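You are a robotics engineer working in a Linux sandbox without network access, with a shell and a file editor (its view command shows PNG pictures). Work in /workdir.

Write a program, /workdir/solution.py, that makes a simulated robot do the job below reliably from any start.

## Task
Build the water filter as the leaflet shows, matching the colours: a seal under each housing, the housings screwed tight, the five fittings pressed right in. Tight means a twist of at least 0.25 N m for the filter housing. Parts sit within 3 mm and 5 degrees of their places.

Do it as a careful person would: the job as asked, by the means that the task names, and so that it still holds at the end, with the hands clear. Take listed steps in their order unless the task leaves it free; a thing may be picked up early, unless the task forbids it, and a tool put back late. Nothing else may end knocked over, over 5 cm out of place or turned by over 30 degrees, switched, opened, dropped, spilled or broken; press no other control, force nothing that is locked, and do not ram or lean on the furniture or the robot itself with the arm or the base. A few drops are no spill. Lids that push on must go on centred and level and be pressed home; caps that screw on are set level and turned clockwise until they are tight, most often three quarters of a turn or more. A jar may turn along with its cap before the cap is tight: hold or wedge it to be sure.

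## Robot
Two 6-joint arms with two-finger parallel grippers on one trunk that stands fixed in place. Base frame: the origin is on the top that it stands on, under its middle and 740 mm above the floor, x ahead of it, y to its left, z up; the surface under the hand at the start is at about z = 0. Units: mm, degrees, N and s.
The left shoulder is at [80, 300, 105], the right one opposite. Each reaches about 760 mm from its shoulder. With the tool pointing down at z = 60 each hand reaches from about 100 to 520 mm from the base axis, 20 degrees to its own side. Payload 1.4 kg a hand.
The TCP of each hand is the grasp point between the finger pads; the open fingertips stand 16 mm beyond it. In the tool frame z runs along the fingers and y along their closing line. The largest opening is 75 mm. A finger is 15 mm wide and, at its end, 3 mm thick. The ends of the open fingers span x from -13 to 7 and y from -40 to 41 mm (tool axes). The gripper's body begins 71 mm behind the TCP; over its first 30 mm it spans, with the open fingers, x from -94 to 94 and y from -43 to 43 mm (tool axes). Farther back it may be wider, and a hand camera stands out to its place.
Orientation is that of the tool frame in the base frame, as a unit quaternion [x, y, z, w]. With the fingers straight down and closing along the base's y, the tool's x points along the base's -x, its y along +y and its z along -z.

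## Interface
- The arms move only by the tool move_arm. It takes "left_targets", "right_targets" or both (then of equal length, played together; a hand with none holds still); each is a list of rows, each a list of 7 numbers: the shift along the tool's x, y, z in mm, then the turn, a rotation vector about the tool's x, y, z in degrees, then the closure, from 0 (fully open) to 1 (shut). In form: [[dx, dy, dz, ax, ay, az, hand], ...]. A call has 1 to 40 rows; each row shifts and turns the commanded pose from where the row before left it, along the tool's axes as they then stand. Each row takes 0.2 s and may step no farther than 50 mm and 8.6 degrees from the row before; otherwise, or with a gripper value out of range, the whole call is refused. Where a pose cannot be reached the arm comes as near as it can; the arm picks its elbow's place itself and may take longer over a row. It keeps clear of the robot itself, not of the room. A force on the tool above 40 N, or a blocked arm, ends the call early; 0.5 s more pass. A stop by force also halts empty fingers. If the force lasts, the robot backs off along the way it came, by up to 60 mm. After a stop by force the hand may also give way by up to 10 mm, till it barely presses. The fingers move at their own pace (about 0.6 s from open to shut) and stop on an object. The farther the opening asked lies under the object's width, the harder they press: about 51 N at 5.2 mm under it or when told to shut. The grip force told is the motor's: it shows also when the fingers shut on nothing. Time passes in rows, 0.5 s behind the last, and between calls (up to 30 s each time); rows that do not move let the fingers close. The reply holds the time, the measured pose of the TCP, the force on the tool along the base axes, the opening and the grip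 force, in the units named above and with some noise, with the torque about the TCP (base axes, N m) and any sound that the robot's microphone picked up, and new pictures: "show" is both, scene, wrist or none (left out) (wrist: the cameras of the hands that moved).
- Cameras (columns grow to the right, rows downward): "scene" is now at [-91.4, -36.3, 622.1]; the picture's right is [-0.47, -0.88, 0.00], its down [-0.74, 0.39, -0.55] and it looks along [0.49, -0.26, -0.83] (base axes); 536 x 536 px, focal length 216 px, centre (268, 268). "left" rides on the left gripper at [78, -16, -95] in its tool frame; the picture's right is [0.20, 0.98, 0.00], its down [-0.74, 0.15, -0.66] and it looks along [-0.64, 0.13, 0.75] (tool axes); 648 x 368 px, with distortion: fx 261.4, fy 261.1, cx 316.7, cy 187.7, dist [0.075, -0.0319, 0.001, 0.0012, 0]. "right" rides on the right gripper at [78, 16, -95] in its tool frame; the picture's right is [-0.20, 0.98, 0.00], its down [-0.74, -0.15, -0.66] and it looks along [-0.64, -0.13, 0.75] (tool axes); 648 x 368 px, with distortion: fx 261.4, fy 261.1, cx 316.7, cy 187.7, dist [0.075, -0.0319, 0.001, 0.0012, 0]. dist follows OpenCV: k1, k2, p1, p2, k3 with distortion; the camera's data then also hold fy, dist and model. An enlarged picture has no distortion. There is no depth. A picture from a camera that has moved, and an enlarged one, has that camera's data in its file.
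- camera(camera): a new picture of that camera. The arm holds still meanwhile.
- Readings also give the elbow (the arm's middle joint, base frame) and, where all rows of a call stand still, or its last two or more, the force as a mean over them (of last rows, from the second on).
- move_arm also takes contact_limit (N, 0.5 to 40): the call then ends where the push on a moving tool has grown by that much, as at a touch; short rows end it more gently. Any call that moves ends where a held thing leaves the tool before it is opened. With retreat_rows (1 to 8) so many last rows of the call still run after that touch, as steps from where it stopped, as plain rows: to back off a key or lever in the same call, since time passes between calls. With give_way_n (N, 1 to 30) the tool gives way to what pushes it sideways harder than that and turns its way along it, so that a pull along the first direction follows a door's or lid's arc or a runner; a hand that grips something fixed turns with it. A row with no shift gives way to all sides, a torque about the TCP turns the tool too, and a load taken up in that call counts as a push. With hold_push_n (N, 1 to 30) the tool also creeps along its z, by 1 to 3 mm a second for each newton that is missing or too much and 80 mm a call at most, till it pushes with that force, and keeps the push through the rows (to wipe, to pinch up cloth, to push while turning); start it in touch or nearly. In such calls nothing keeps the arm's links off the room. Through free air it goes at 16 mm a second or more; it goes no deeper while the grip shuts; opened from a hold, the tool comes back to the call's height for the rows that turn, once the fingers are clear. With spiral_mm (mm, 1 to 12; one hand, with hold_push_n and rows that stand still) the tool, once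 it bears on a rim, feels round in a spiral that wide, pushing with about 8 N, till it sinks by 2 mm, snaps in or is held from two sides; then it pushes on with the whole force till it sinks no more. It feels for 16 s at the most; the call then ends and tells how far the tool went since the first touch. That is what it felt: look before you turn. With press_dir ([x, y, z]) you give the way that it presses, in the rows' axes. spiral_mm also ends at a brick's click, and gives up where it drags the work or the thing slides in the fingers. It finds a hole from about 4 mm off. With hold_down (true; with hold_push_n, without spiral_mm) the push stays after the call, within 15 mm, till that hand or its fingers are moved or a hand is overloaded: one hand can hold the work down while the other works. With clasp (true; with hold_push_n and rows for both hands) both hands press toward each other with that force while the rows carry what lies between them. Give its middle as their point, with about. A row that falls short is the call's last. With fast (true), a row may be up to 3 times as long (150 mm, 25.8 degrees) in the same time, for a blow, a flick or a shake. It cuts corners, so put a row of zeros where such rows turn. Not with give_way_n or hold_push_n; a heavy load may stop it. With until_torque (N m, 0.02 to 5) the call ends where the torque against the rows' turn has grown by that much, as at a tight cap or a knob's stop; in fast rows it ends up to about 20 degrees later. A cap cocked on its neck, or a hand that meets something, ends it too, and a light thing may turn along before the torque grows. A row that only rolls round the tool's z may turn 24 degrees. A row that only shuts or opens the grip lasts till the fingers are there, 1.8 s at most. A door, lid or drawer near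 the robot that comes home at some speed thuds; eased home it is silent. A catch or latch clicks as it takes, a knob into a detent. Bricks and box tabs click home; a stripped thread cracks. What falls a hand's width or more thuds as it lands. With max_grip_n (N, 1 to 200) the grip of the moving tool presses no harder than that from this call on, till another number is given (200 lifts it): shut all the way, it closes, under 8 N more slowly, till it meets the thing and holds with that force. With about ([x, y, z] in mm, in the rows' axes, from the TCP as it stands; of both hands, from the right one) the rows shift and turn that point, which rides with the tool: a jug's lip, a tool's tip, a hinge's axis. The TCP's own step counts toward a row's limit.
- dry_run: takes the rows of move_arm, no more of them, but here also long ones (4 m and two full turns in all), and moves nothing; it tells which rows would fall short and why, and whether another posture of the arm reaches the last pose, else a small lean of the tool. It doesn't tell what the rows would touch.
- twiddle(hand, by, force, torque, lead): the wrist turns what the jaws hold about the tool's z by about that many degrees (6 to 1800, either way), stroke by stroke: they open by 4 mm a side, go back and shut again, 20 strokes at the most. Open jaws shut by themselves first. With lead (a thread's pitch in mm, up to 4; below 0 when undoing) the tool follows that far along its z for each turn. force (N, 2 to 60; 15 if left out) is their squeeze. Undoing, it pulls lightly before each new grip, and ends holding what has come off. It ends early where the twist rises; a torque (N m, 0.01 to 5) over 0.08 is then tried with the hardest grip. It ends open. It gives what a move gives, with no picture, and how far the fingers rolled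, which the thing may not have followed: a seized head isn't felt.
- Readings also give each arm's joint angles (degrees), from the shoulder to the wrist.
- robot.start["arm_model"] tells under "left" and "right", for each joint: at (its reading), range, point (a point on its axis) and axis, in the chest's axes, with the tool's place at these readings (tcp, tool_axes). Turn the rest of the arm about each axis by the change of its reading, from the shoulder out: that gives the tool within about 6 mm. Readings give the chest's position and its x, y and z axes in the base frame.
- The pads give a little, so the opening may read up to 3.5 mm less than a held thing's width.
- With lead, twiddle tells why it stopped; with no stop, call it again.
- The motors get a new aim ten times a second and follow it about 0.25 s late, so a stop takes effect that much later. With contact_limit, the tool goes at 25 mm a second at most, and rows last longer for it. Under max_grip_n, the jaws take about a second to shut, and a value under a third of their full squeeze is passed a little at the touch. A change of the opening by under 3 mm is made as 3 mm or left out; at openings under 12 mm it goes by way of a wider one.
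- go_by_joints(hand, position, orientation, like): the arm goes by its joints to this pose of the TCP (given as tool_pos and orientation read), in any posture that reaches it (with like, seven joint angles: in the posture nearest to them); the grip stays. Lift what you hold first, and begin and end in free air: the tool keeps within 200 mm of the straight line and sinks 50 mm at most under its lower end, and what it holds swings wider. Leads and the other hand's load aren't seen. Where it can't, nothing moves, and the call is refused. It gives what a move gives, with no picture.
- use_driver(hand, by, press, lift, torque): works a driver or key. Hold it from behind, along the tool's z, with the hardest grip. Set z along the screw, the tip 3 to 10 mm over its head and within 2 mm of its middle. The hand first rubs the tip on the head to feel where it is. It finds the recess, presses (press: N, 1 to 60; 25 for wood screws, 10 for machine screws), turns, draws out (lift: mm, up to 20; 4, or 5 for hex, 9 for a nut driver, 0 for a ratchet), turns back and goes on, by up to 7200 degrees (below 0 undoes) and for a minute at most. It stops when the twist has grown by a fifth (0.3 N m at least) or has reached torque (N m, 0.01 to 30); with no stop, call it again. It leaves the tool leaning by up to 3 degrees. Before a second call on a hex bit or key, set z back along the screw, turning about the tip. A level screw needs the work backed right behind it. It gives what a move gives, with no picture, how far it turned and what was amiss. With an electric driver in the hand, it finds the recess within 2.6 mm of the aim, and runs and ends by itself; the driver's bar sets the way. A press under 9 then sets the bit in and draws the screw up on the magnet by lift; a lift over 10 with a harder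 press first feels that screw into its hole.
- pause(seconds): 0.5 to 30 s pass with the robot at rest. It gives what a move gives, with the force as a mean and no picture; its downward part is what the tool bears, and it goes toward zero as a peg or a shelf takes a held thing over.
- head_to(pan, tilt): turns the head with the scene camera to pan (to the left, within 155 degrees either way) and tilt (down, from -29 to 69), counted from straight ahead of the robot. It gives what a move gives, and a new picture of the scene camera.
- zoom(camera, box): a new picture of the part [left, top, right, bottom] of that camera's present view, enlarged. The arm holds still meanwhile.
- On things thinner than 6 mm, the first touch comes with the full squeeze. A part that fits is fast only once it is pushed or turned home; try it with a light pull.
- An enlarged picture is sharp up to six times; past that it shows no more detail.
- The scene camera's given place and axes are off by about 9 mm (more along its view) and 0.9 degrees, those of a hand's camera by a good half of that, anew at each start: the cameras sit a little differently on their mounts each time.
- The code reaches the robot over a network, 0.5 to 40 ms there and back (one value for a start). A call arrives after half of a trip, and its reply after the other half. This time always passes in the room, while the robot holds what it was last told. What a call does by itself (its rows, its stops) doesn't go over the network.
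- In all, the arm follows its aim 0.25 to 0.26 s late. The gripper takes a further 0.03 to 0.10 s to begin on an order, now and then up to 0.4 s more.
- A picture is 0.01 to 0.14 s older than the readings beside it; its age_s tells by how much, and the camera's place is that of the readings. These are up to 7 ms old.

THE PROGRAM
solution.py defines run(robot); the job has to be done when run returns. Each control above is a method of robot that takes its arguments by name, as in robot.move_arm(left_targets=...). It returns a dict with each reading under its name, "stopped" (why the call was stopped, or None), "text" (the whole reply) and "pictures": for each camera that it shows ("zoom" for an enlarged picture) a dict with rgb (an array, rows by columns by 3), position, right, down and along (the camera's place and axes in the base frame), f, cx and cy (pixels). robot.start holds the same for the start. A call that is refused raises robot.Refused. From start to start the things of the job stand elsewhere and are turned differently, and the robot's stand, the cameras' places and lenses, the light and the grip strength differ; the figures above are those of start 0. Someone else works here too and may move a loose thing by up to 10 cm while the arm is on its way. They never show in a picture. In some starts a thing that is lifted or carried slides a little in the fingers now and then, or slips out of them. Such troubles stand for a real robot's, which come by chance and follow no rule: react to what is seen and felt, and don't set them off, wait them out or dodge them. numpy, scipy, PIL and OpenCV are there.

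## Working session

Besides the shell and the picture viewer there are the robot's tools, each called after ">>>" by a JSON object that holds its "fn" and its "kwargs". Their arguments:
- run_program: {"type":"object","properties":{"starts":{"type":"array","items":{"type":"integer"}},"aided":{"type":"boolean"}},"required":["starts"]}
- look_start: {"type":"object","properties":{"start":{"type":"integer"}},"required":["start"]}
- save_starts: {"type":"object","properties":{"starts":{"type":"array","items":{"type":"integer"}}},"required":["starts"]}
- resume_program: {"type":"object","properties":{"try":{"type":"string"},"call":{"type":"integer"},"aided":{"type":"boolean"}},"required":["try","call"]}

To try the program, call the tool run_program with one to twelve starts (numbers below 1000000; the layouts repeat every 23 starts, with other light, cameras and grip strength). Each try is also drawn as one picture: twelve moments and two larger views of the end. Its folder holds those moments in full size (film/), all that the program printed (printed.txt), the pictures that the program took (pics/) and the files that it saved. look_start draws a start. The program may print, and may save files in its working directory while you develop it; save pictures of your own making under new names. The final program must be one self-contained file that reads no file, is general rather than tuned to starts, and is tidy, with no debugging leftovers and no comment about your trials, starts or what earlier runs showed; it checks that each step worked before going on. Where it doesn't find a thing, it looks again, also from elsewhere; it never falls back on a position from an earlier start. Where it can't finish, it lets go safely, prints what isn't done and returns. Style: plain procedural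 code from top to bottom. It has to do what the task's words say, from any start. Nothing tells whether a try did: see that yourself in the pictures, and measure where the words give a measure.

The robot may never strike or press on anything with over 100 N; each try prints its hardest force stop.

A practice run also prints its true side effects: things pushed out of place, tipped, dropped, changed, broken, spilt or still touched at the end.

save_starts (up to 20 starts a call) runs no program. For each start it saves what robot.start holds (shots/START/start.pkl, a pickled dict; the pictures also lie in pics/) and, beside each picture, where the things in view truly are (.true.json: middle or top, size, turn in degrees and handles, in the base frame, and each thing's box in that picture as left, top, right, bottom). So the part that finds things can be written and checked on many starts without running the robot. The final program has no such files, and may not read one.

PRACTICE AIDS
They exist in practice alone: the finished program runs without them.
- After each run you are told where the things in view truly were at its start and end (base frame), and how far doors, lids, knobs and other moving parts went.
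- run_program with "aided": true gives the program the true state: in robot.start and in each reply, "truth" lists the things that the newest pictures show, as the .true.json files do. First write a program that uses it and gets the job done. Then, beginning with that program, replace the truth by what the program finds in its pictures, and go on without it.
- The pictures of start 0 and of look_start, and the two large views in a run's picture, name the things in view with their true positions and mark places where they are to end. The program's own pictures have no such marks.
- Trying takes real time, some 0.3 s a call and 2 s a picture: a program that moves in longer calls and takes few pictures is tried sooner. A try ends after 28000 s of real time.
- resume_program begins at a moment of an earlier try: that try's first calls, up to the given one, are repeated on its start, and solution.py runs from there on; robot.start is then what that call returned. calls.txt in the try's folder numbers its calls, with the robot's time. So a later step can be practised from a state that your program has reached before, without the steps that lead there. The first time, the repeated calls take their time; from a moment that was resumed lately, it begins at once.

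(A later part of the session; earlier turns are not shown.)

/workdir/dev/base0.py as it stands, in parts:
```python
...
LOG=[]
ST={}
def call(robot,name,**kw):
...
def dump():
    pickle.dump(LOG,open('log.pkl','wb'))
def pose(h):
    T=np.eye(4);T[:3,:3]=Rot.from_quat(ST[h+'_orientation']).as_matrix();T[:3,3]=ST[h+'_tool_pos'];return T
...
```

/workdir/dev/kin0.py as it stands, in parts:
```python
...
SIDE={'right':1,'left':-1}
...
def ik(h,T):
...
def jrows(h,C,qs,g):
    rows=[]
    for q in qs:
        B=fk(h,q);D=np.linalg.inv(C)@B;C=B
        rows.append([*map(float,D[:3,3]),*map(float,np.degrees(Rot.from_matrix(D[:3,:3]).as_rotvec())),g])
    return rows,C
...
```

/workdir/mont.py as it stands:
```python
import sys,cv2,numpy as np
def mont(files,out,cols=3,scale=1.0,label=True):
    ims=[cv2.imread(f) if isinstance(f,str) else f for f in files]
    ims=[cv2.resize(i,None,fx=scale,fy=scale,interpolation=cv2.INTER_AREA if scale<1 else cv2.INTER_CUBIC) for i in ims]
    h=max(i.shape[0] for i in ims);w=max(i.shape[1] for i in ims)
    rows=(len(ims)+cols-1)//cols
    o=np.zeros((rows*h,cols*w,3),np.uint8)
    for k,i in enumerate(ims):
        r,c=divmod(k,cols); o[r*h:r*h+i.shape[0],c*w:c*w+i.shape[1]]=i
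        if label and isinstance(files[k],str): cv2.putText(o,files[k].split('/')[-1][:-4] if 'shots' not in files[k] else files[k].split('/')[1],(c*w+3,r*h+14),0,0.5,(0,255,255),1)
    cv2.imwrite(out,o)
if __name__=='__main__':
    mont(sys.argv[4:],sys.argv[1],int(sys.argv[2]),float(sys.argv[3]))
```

View /tmp/a.png

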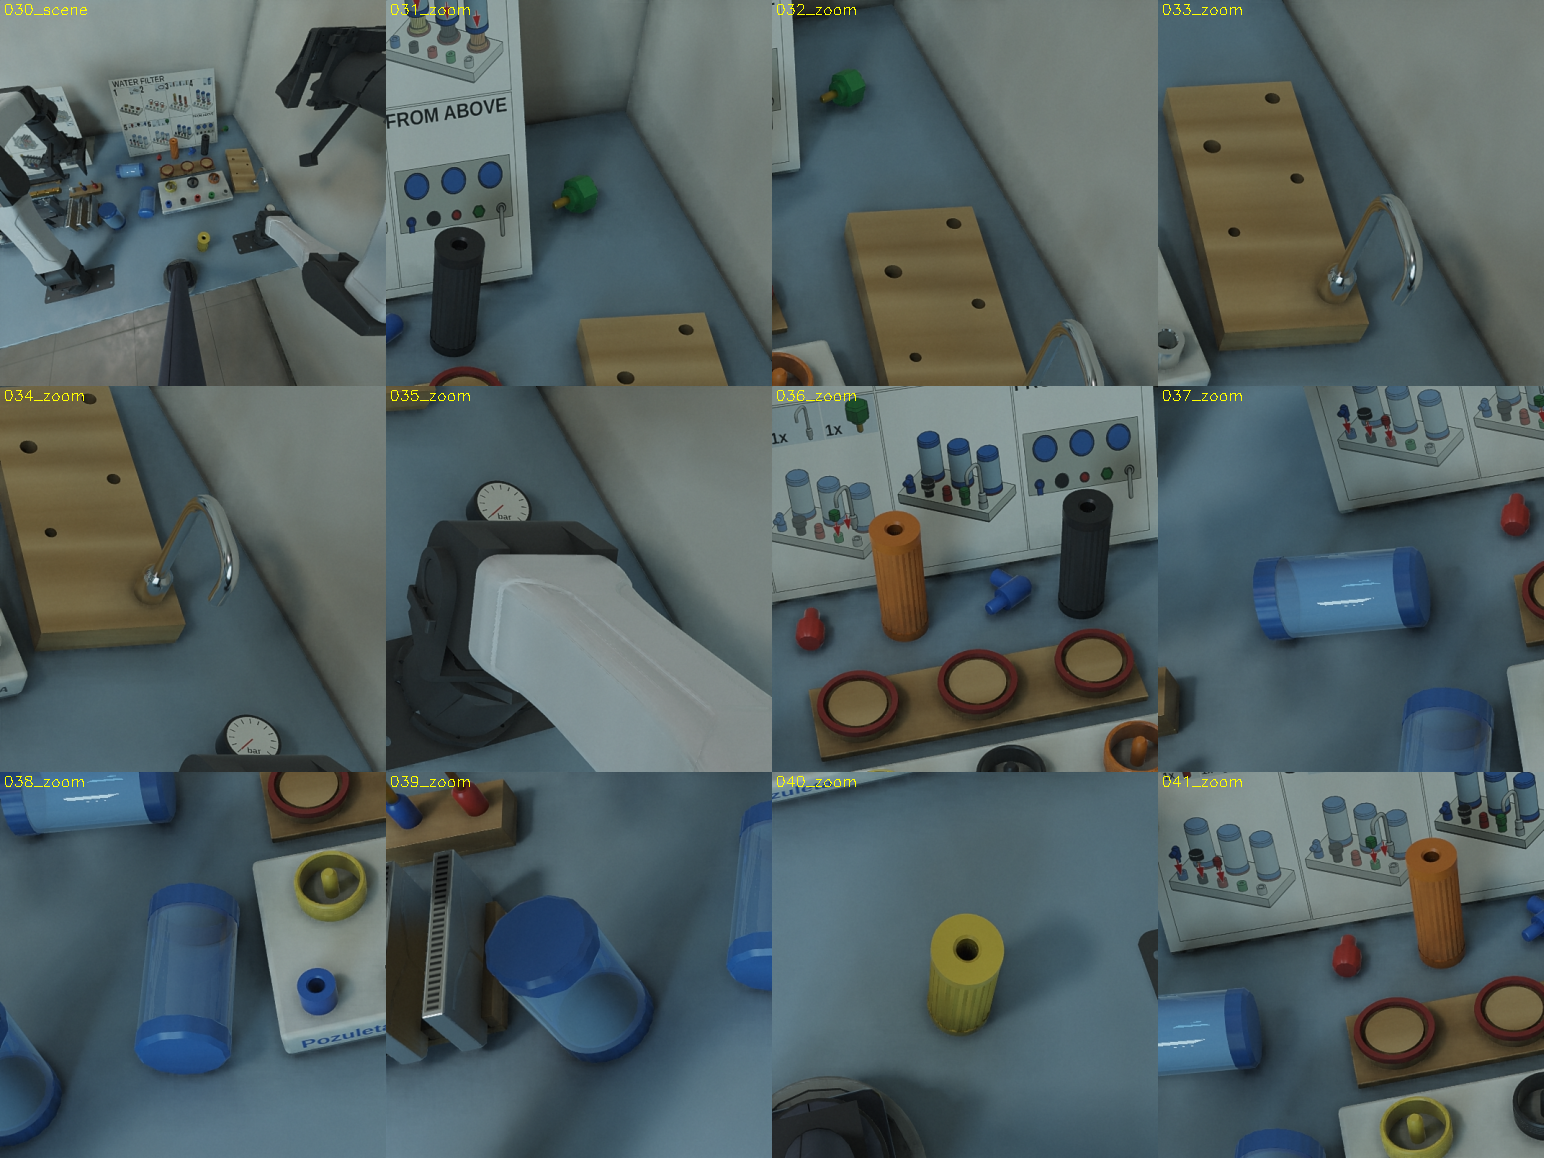

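View /tmp/b.png

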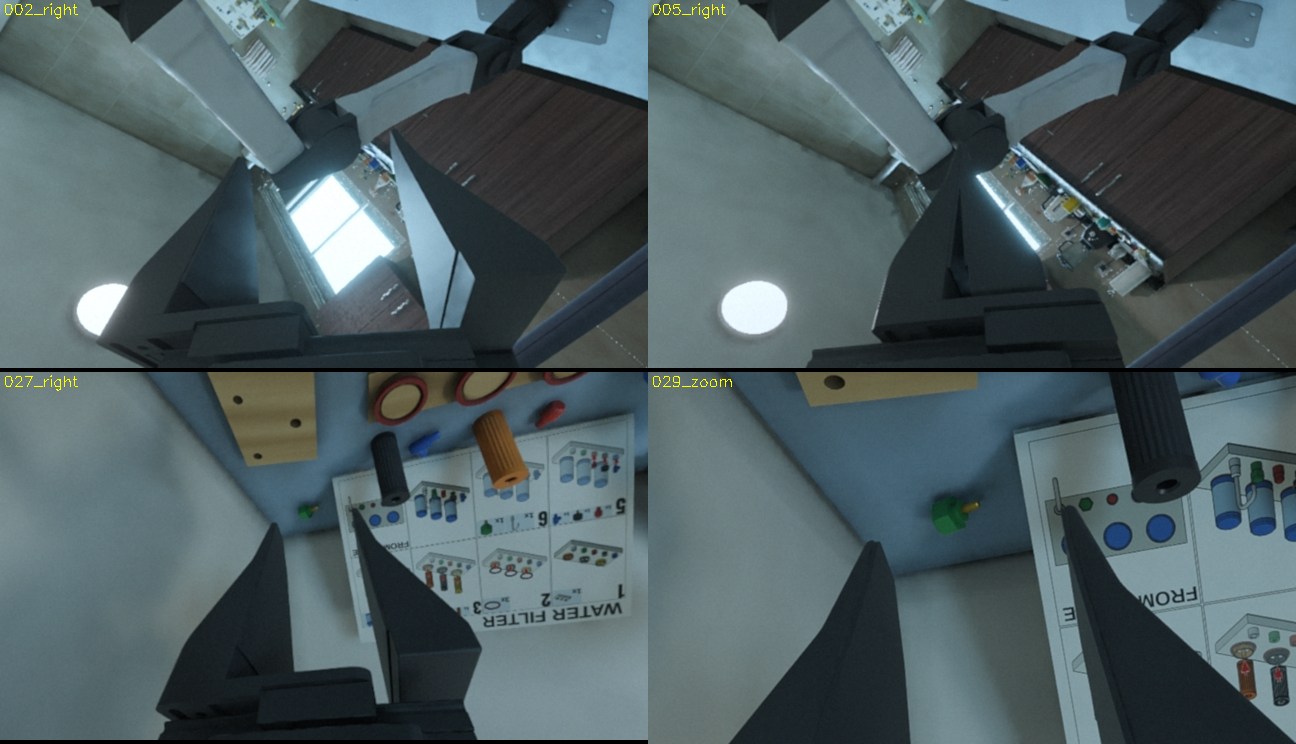

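```bash
cd /workdir; cat > dev/truth.py <<'E'
import json,glob
def truth(s):
    out=[]
    for f in sorted(glob.glob(f'/workdir/shots/{s}/pics/*.true.json')):
        for t in json.load(open(f))['things']:
            if not any(o['name']==t['name'] and o['centre']==t['centre'] for o in out): out.append(t)
    return out
if __name__=='__main__':
  for s in range(23):
    T=truth(s);o=f'{s:2d} '
    for n,k in [('filter base','B'),('inlet elbow','E'),('drain bung','b'),('tap knob','K'),('gauge','G'),('swan spout','S'),('filter housing','H'),('cartridge','C')]:
        for t in T:
            if n in t['name']: o+='%s(%d,%d%s) '%(k,t['centre'][0],t['centre'][1],',%d'%t['yaw'] if k=='B' or (k=='H' and t['tilt']==90) else '')
    print(o)
E
python3 dev/truth.py; python3 mont.py /tmp/a.png 4 0.72 $(for s in 0 2 4 7 9 11 13 15 16 19 20 22; do echo shots/$s/pics/000_scene.png; done)
```

```text
 0 B(293,-329,-89) E(468,-449) b(501,-388) K(164,-310) G(588,-579) S(258,-560) H(68,-138,-34) H(285,-32,89) H(495,-49) C(390,-115) C(463,-138) C(214,-130) 
 1 B(293,-115,-90) E(519,-154) b(514,-5) K(623,-351) S(242,-347) H(281,70,170) H(237,186) H(449,120,-97) C(80,-90) C(501,-214) C(510,-76) 
 2 B(293,-315,-90) E(198,-611) b(176,-519) K(433,-598) S(288,-579) H(133,-130,-65) H(286,-32,-10) H(493,-13,9) C(250,-124) C(511,-309) C(515,-100) 
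 3 B(293,-165,-90) E(285,-457) b(350,-469) K(396,-312) H(226,73,-140) H(354,91) H(491,158,145) C(160,-147) C(406,-3) C(487,49) 
 4 B(284,-103,89) E(505,-200) b(424,-299) G(431,-371) S(133,-378) H(148,107,104) H(328,110,-114) H(445,140,-94) C(545,181) C(499,-107) C(150,-27) 
 5 B(302,-221,-89) E(362,-510) b(134,-187) K(506,-222) G(485,-396) S(124,-494) H(145,2,-35) H(277,0) H(412,86,-4) C(432,-39) C(500,-153) C(280,93) 
 6 B(300,-82,-92) E(512,-207) b(584,-369) K(487,-332) S(213,-375) H(157,34) H(299,161,63) H(479,109,-146) C(176,-150) C(137,150) C(163,-215) 
 7 B(290,-123,-89) E(486,-290) b(126,-217) K(311,-418) G(532,-360) S(232,-358) H(154,157,16) H(292,187,175) H(425,132,-90) C(151,-32) C(89,-5) C(330,87) 
 8 B(218,-122,100) E(510,-409) b(341,-170) K(425,-421) G(358,-422) S(258,-360) H(197,192,10) H(313,169,-119) H(450,110) C(286,68) C(376,60) C(464,203) 
 9 B(293,-165,-90) E(207,-339) b(514,-150) K(505,-236) G(493,-314) S(276,-427) H(246,99,23) H(412,10,90) H(428,109) C(502,168) C(478,18) C(135,-63) 
10 B(307,-318,-91) E(362,-621) b(156,-506) K(192,-452) G(536,-610) S(258,-560) H(124,-78,-121) H(295,-21,-12) H(474,-24,-7) C(127,-211) C(190,-273) C(316,-138) 
11 B(273,-119,86) E(392,-412) b(498,-179) K(559,-389) G(500,-272) S(258,-360) H(109,77,64) H(257,160) H(365,129,110) C(141,-137) C(461,101) C(501,-54) 
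12 B(298,-150,-93) E(426,-429) b(190,-197) K(503,-179) G(495,-274) H(126,-33,165) H(430,46,95) H(544,155,-162) C(506,73) C(265,59) C(112,-155) 
13 B(215,-94,178) E(322,-409) b(390,-404) K(463,-425) G(173,-274) S(286,-355) H(119,154,-145) H(239,65) H(501,190,22) C(398,71) C(494,102) C(324,68) 
14 B(303,-120,-88) E(167,-295) b(149,-208) K(238,-311) G(147,-42) S(270,-362) H(262,88,-35) H(285,179,174) H(492,95,89) C(511,216) C(398,120) C(101,124) 
15 B(293,-115,-90) E(176,-297) b(185,-122) K(502,-257) G(441,-373) S(231,-377) H(261,174,69) H(373,93,-178) H(489,183,-109) C(165,54) C(105,-11) C(122,-114) 
16 B(299,-102,-87) E(497,-256) b(294,-419) K(466,-409) G(401,-399) S(268,-336) H(170,162,116) H(303,148,-84) H(494,216,32) C(123,-70) C(493,-95) C(440,57) 
17 B(251,-321,-90) E(435,-609) b(506,-437) K(516,-576) G(58,-428) S(247,-561) H(120,-129,21) H(325,-24) H(406,-29) C(309,-139) C(243,-85) C(486,-28) 
18 B(302,-126,-92) E(388,-415) b(217,-320) G(503,-76) S(296,-357) H(157,98,-3) H(331,147,8) H(471,137,54) C(160,182) C(158,-59) C(158,-141) 
19 B(195,-144,166) E(192,-312) b(509,-362) K(493,-168) G(522,-430) S(240,-365) H(101,103,-11) H(378,93) H(497,187,171) C(176,22) C(387,164) C(300,159) 
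20 B(293,-217,-92) E(346,-531) K(457,-506) G(503,-197) S(259,-460) H(102,108,-76) H(335,-11,-12) H(481,42,113) C(223,31) C(155,-246) C(98,-164) 
21 B(287,-206,-87) E(494,-529) b(171,-183) G(505,-295) S(206,-496) H(134,83,51) H(318,25) H(451,25,172) C(106,-177) C(473,-55) C(508,-203) 
22 B(293,-115,-90) E(499,-261) b(494,-111) K(413,-408) G(609,-357) S(258,-360) H(144,61,-22) H(362,106,146) H(475,154,40) C(138,-73) C(512,23) C(273,86) 
```

View /tmp/a.png

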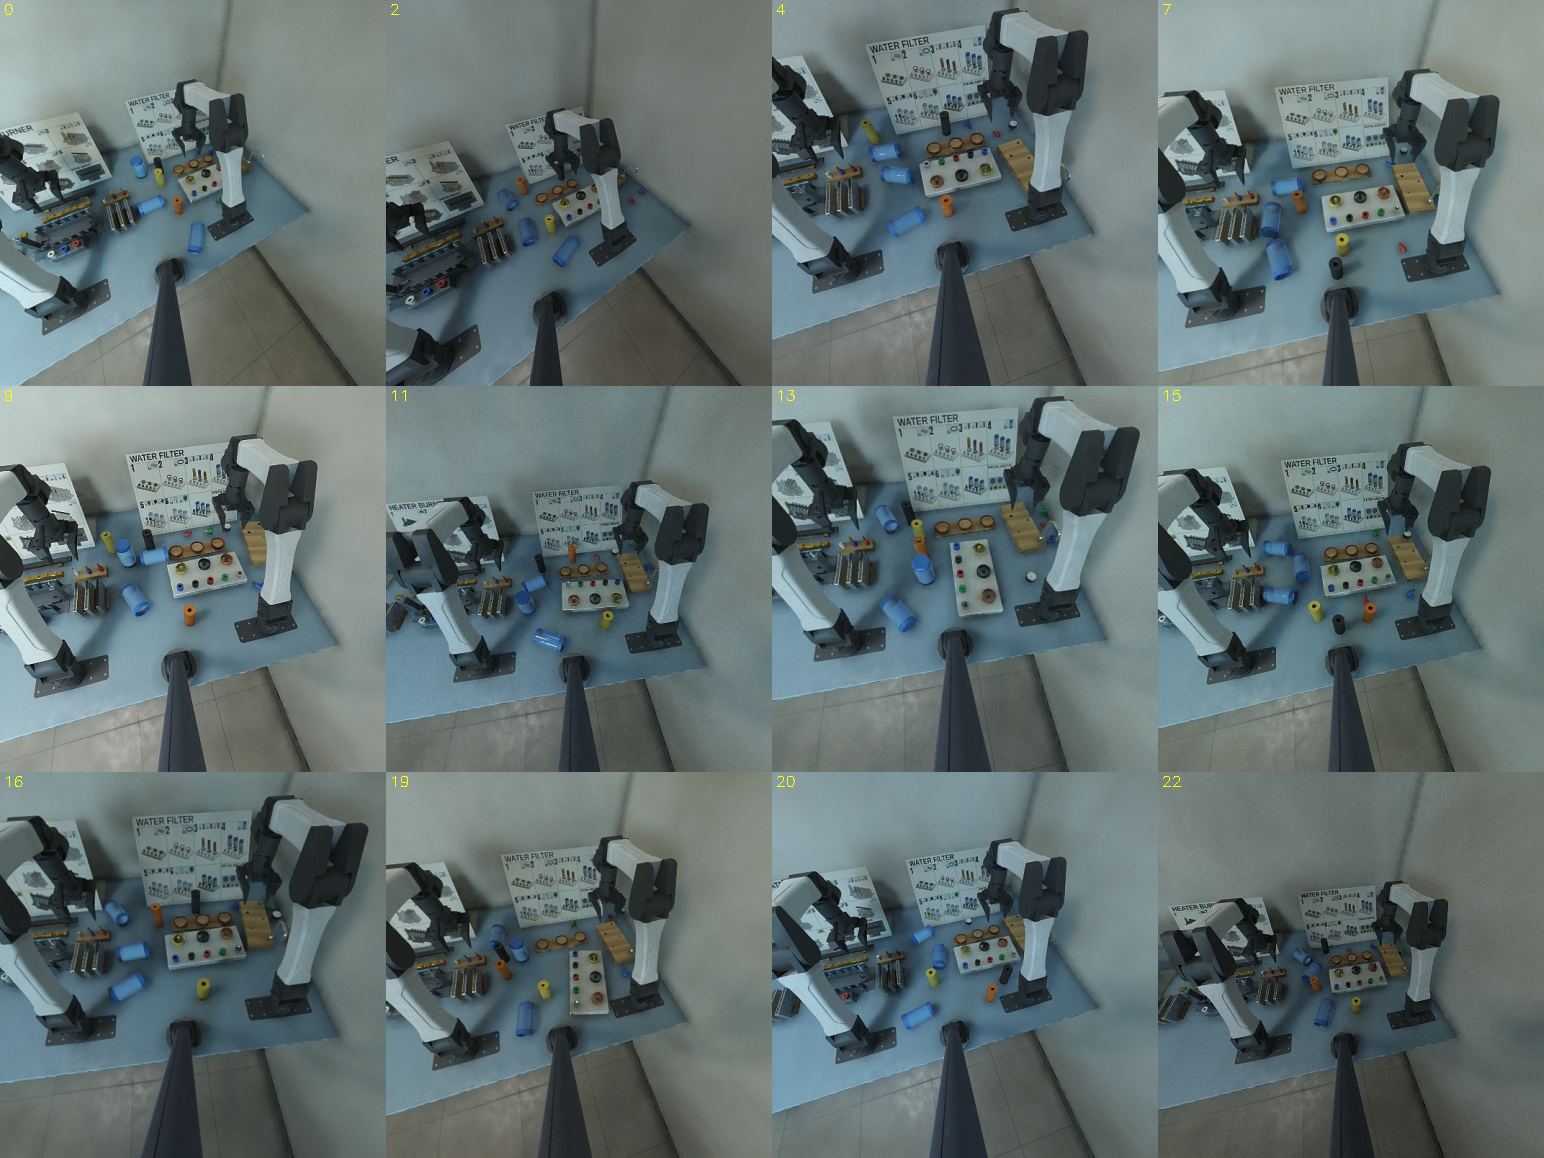

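```bash
cd /workdir; cat dev/base0.py dev/kin0.py > solution.py; cat >> solution.py <<'E'
def pj(p,P):
    Q=(np.array(P,float)-p['position'])@np.c_[p['right'],p['down'],p['along']];return Q[...,:2]/Q[...,2:]*p['f']+[p['cx'],p['cy']]
def run(robot):
    ST.update(robot.start); LOG.append(('start',{},{k:v for k,v in robot.start.items() if k!='pictures'},0))
    rows={}
    for h in SIDE:
        C=pose(h);a=ik(h,C)[0];b=np.radians([0,-30,-20,50,0,0])
        rows[h+'_targets']=jrows(h,C,a+(b-a)*np.linspace(0,1,19)[1:,None],0)[0]
    r=call(robot,'move_arm',**rows)
    r=call(robot,'head_to',pan=-15,tilt=56);sc=r['pictures']['scene']
    uv=np.clip(pj(sc,[(x,y,z) for x in(20,660) for y in(-660,260) for z in(0,110)]),0,536)
    n=np.ceil(np.ptp(uv,axis=0)/134).astype(int);o=np.clip((uv.min(0)+uv.max(0))/2-n*67,0,536-n*134).astype(int)
    for j in range(n[1]):
        for i in range(n[0]):
            u,v=int(o[0]+134*i),int(o[1]+134*j);r=call(robot,'zoom',camera='scene',box=[u,v,u+134,v+134])
    r=call(robot,'camera',camera='scene');seen=set()
    for t in r['truth']:
        if t['name'] not in seen and t['name'] in('seal ring','resin cartridge','filter housing','inlet elbow','drain bung','tap knob','swan spout','pressure gauge'):
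            seen.add(t['name']);u,v=np.clip(pj(sc,t['centre'])-45,0,446).astype(int).tolist();call(robot,'zoom',camera='scene',box=[u,v,u+90,v+90])
    print(round(sc['f']),n,len(seen))
    dump()
E
python3 -c "
import sys;sys.path.insert(0,'dev')
from truth import *
print(sorted({t['name'] for s in range(23) for t in truth(s)}))"
```

```text
['carbon cartridge', 'drain bung', 'filter base', 'filter housing', 'flame probe', 'inlet elbow', 'jet manifold', 'pilot nozzle', 'pressure gauge', 'probe block', 'resin cartridge', 'seal board', 'seal ring', 'sediment cartridge', 'spark plug', 'swan spout', 'tap knob']
```

>>> {"fn": "run_program", "kwargs": {"starts": [0,2,4,13], "aided": true}}

```text
start 0: the program ran to its end; ended at 6 s after 17 calls; force stops 0; side effects: none; picture: runs/008_start0/film.png
truly, at the start (base frame, mm): filter base middle [293.0, -329.0, 27.0], turned -89.0 degrees; seal ring middle [426.0, -228.0, 19.0], turned 90.0 degrees; sediment cartridge middle [390.0, -115.0, 48.0], turned 70.0 degrees; seal ring middle [426.0, -315.0, 19.0], turned 90.0 degrees; carbon cartridge middle [463.0, -138.0, 48.0], turned -157.0 degrees; seal ring middle [426.0, -402.0, 19.0], turned 90.0 degrees; resin cartridge middle [214.0, -130.0, 48.0], turned -51.0 degrees; filter housing middle [68.0, -138.0, 28.0], turned -34.0 degrees; filter housing middle [285.0, -32.0, 28.0], turned 89.0 degrees; filter housing middle [495.0, -49.0, 53.0], turned 114.0 degrees; inlet elbow middle [468.0, -449.0, 8.0], turned 57.0 degrees; pressure gauge middle [588.0, -579.0, 19.0], turned -166.0 degrees; drain bung middle [501.0, -388.0, 11.0], turned 149.0 degrees; tap knob middle [164.0, -310.0, 15.0], turned 177.0 degrees; swan spout middle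 [258.0, -560.0, 75.0], turned -90.0 degrees; jet manifold middle [430.0, 300.0, 13.0], turned -90.0 degrees
truly, at the end (base frame, mm): filter base middle [293.0, -329.0, 27.0], turned -89.0 degrees; seal ring middle [426.0, -228.0, 19.0], turned 90.0 degrees; sediment cartridge middle [390.0, -115.0, 48.0], turned 70.0 degrees; seal ring middle [426.0, -315.0, 19.0], turned 90.0 degrees; carbon cartridge middle [463.0, -138.0, 48.0], turned -157.0 degrees; seal ring middle [426.0, -402.0, 19.0], turned 90.0 degrees; resin cartridge middle [214.0, -130.0, 48.0], turned -51.0 degrees; filter housing middle [68.0, -138.0, 28.0], turned -34.0 degrees; filter housing middle [285.0, -32.0, 28.0], turned 89.0 degrees; filter housing middle [495.0, -49.0, 53.0], turned 114.0 degrees; inlet elbow middle [468.0, -449.0, 8.0], turned 57.0 degrees; pressure gauge middle [588.0, -579.0, 19.0], turned -166.0 degrees; drain bung middle [501.0, -388.0, 11.0], turned 149.0 degrees; tap knob middle [164.0, -310.0, 15.0], turned 177.0 degrees; swan spout middle [258.0, -560.0, 75.0], turned -90.0 degrees
216 [3 2] 8

start 2: the program ran to its end; ended at 6 s after 17 calls; force stops 0; side effects: none; picture: runs/008_start2/film.png
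truly, at the start (base frame, mm): filter base middle [293.0, -315.0, 27.0], turned -90.0 degrees; seal ring middle [427.0, -156.0, 19.0], turned 92.0 degrees; sediment cartridge middle [250.0, -124.0, 48.0], turned 71.0 degrees; seal ring middle [429.0, -243.0, 19.0], turned 92.0 degrees; carbon cartridge middle [511.0, -309.0, 48.0], turned -162.0 degrees; seal ring middle [432.0, -330.0, 19.0], turned 92.0 degrees; resin cartridge middle [515.0, -100.0, 48.0], turned -167.0 degrees; filter housing middle [133.0, -130.0, 28.0], turned -65.0 degrees; filter housing middle [286.0, -32.0, 28.0], turned -10.0 degrees; filter housing middle [493.0, -13.0, 28.0], turned 9.0 degrees; inlet elbow middle [198.0, -611.0, 8.0], turned -175.0 degrees; drain bung middle [176.0, -519.0, 11.0], turned 175.0 degrees; tap knob middle [433.0, -598.0, 12.0], turned 39.0 degrees; swan spout middle [288.0, -579.0, 75.0], turned -83.0 degrees; jet manifold middle [430.0, 300.0, 13.0], turned -90.0 degrees; seal board middle [429.0, -243.0, 9.0], turned -88.0 degrees
truly, at the end (base frame, mm): filter base middle [293.0, -315.0, 27.0], turned -90.0 degrees; seal ring middle [427.0, -156.0, 19.0], turned 92.0 degrees; sediment cartridge middle [250.0, -124.0, 48.0], turned 71.0 degrees; seal ring middle [429.0, -243.0, 19.0], turned 92.0 degrees; carbon cartridge middle [511.0, -309.0, 48.0], turned -162.0 degrees; seal ring middle [432.0, -330.0, 19.0], turned 92.0 degrees; resin cartridge middle [515.0, -100.0, 48.0], turned -167.0 degrees; filter housing middle [133.0, -130.0, 28.0], turned -65.0 degrees; filter housing middle [286.0, -32.0, 28.0], turned -10.0 degrees; filter housing middle [493.0, -13.0, 28.0], turned 9.0 degrees; inlet elbow middle [198.0, -611.0, 8.0], turned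 -175.0 degrees; pressure gauge middle [138.0, -360.0, 19.0], turned -117.0 degrees; drain bung middle [176.0, -519.0, 11.0], turned 175.0 degrees; tap knob middle [433.0, -598.0, 12.0], turned 39.0 degrees; swan spout middle [288.0, -579.0, 75.0], turned -83.0 degrees
221 [3 2] 8

start 4: the program ran to its end; ended at 6 s after 23 calls; force stops 0; side effects: none; picture: runs/008_start4/film.png
truly, at the start (base frame, mm): filter base middle [284.0, -103.0, 27.0], turned 89.0 degrees; seal ring middle [418.0, -38.0, 19.0], turned 89.0 degrees; sediment cartridge middle [545.0, 181.0, 48.0], turned -142.0 degrees; seal ring middle [416.0, -125.0, 19.0], turned 89.0 degrees; carbon cartridge middle [499.0, -107.0, 48.0], turned 161.0 degrees; seal ring middle [415.0, -212.0, 19.0], turned 89.0 degrees; resin cartridge middle [150.0, -27.0, 48.0], turned -9.0 degrees; filter housing middle [148.0, 107.0, 28.0], turned 104.0 degrees; filter housing middle [328.0, 110.0, 28.0], turned -114.0 degrees; filter housing middle [445.0, 140.0, 28.0], turned -94.0 degrees; inlet elbow middle [505.0, -200.0, 8.0], turned 85.0 degrees; pressure gauge middle [431.0, -371.0, 19.0], turned -4.0 degrees; drain bung middle [424.0, -299.0, 11.0], turned 35.0 degrees; swan spout middle [133.0, -378.0, 75.0], turned -84.0 degrees; pilot nozzle middle [398.0, 300.0, 38.0], turned 90.0 degrees; flame probe middle [398.0, 258.0, 38.0], turned 90.0 degrees
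truly, at the end (base frame, mm): filter base middle [284.0, -103.0, 27.0], turned 89.0 degrees; seal ring middle [418.0, -38.0, 19.0], turned 89.0 degrees; sediment cartridge middle [545.0, 181.0, 48.0], turned -142.0 degrees; seal ring middle [416.0, -125.0, 19.0], turned 89.0 degrees; carbon cartridge middle [499.0, -107.0, 48.0], turned 161.0 degrees; seal ring middle [415.0, -212.0, 19.0], turned 89.0 degrees; resin cartridge middle [150.0, -27.0, 48.0], turned -9.0 degrees; filter housing middle [148.0, 107.0, 28.0], turned 104.0 degrees; filter housing middle [328.0, 110.0, 28.0], turned -114.0 degrees; filter housing middle [445.0, 140.0, 28.0], turned -94.0 degrees; inlet elbow middle [505.0, -200.0, 8.0], turned 85.0 degrees; pressure gauge middle [431.0, -371.0, 19.0], turned -4.0 degrees; drain bung middle [424.0, -299.0, 11.0], turned 35.0 degrees; tap knob middle [222.0, -411.0, 15.0], turned 2.0 degrees; swan spout middle [133.0, -378.0, 75.0], turned -84.0 degrees
267 [4 3] 8

start 13: the program ran to its end; ended at 6 s after 23 calls; force stops 0; side effects: none; picture: runs/008_start13/film.png
truly, at the start (base frame, mm): filter base middle [215.0, -94.0, 27.0], turned 178.0 degrees; seal ring middle [436.0, -13.0, 19.0], turned 91.0 degrees; sediment cartridge middle [398.0, 71.0, 48.0], turned -138.0 degrees; seal ring middle [438.0, -100.0, 19.0], turned 91.0 degrees; carbon cartridge middle [494.0, 102.0, 48.0], turned -139.0 degrees; seal ring middle [440.0, -187.0, 19.0], turned 91.0 degrees; resin cartridge middle [324.0, 68.0, 48.0], turned 56.0 degrees; filter housing middle [119.0, 154.0, 28.0], turned -145.0 degrees; filter housing middle [239.0, 65.0, 53.0], turned 121.0 degrees; filter housing middle [501.0, 190.0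, 28.0], turned 22.0 degrees; inlet elbow middle [322.0, -409.0, 8.0], turned 10.0 degrees; pressure gauge middle [173.0, -274.0, 19.0], turned -111.0 degrees; drain bung middle [390.0, -404.0, 11.0], turned 36.0 degrees; tap knob middle [463.0, -425.0, 15.0], turned -38.0 degrees; swan spout middle [286.0, -355.0, 75.0], turned -84.0 degrees; pilot nozzle middle [398.0, 300.0, 38.0], turned 90.0 degrees
truly, at the end (base frame, mm): filter base middle [215.0, -94.0, 27.0], turned 178.0 degrees; seal ring middle [436.0, -13.0, 19.0], turned 91.0 degrees; sediment cartridge middle [398.0, 71.0, 48.0], turned -138.0 degrees; seal ring middle [438.0, -100.0, 19.0], turned 91.0 degrees; carbon cartridge middle [494.0, 102.0, 48.0], turned -139.0 degrees; seal ring middle [440.0, -187.0, 19.0], turned 91.0 degrees; resin cartridge middle [324.0, 68.0, 48.0], turned 56.0 degrees; filter housing middle [119.0, 154.0, 28.0], turned -145.0 degrees; filter housing middle [239.0, 65.0, 53.0], turned 121.0 degrees; filter housing middle [501.0, 190.0, 28.0], turned 22.0 degrees; inlet elbow middle [322.0, -409.0, 8.0], turned 10.0 degrees; pressure gauge middle [173.0, -274.0, 19.0], turned -111.0 degrees; drain bung middle [390.0, -404.0, 11.0], turned 36.0 degrees; tap knob middle [463.0, -425.0, 15.0], turned -38.0 degrees; swan spout middle [286.0, -355.0, 75.0], turned -84.0 degrees
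277 [4 3] 8
```

```bash
cd /workdir; ls -la --time-style=full-iso runs/*/log.pkl | tail -4
```

```text
-rw-r--r-- 1 agent agent  57535 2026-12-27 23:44:35.650912931 +0000 runs/008_start0/log.pkl
-rw-r--r-- 1 agent agent  73984 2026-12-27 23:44:37.582247287 +0000 runs/008_start13/log.pkl
-rw-r--r-- 1 agent agent  57389 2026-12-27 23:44:36.556677328 +0000 runs/008_start2/log.pkl
-rw-r--r-- 1 agent agent  73867 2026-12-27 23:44:36.930263555 +0000 runs/008_start4/log.pkl
```

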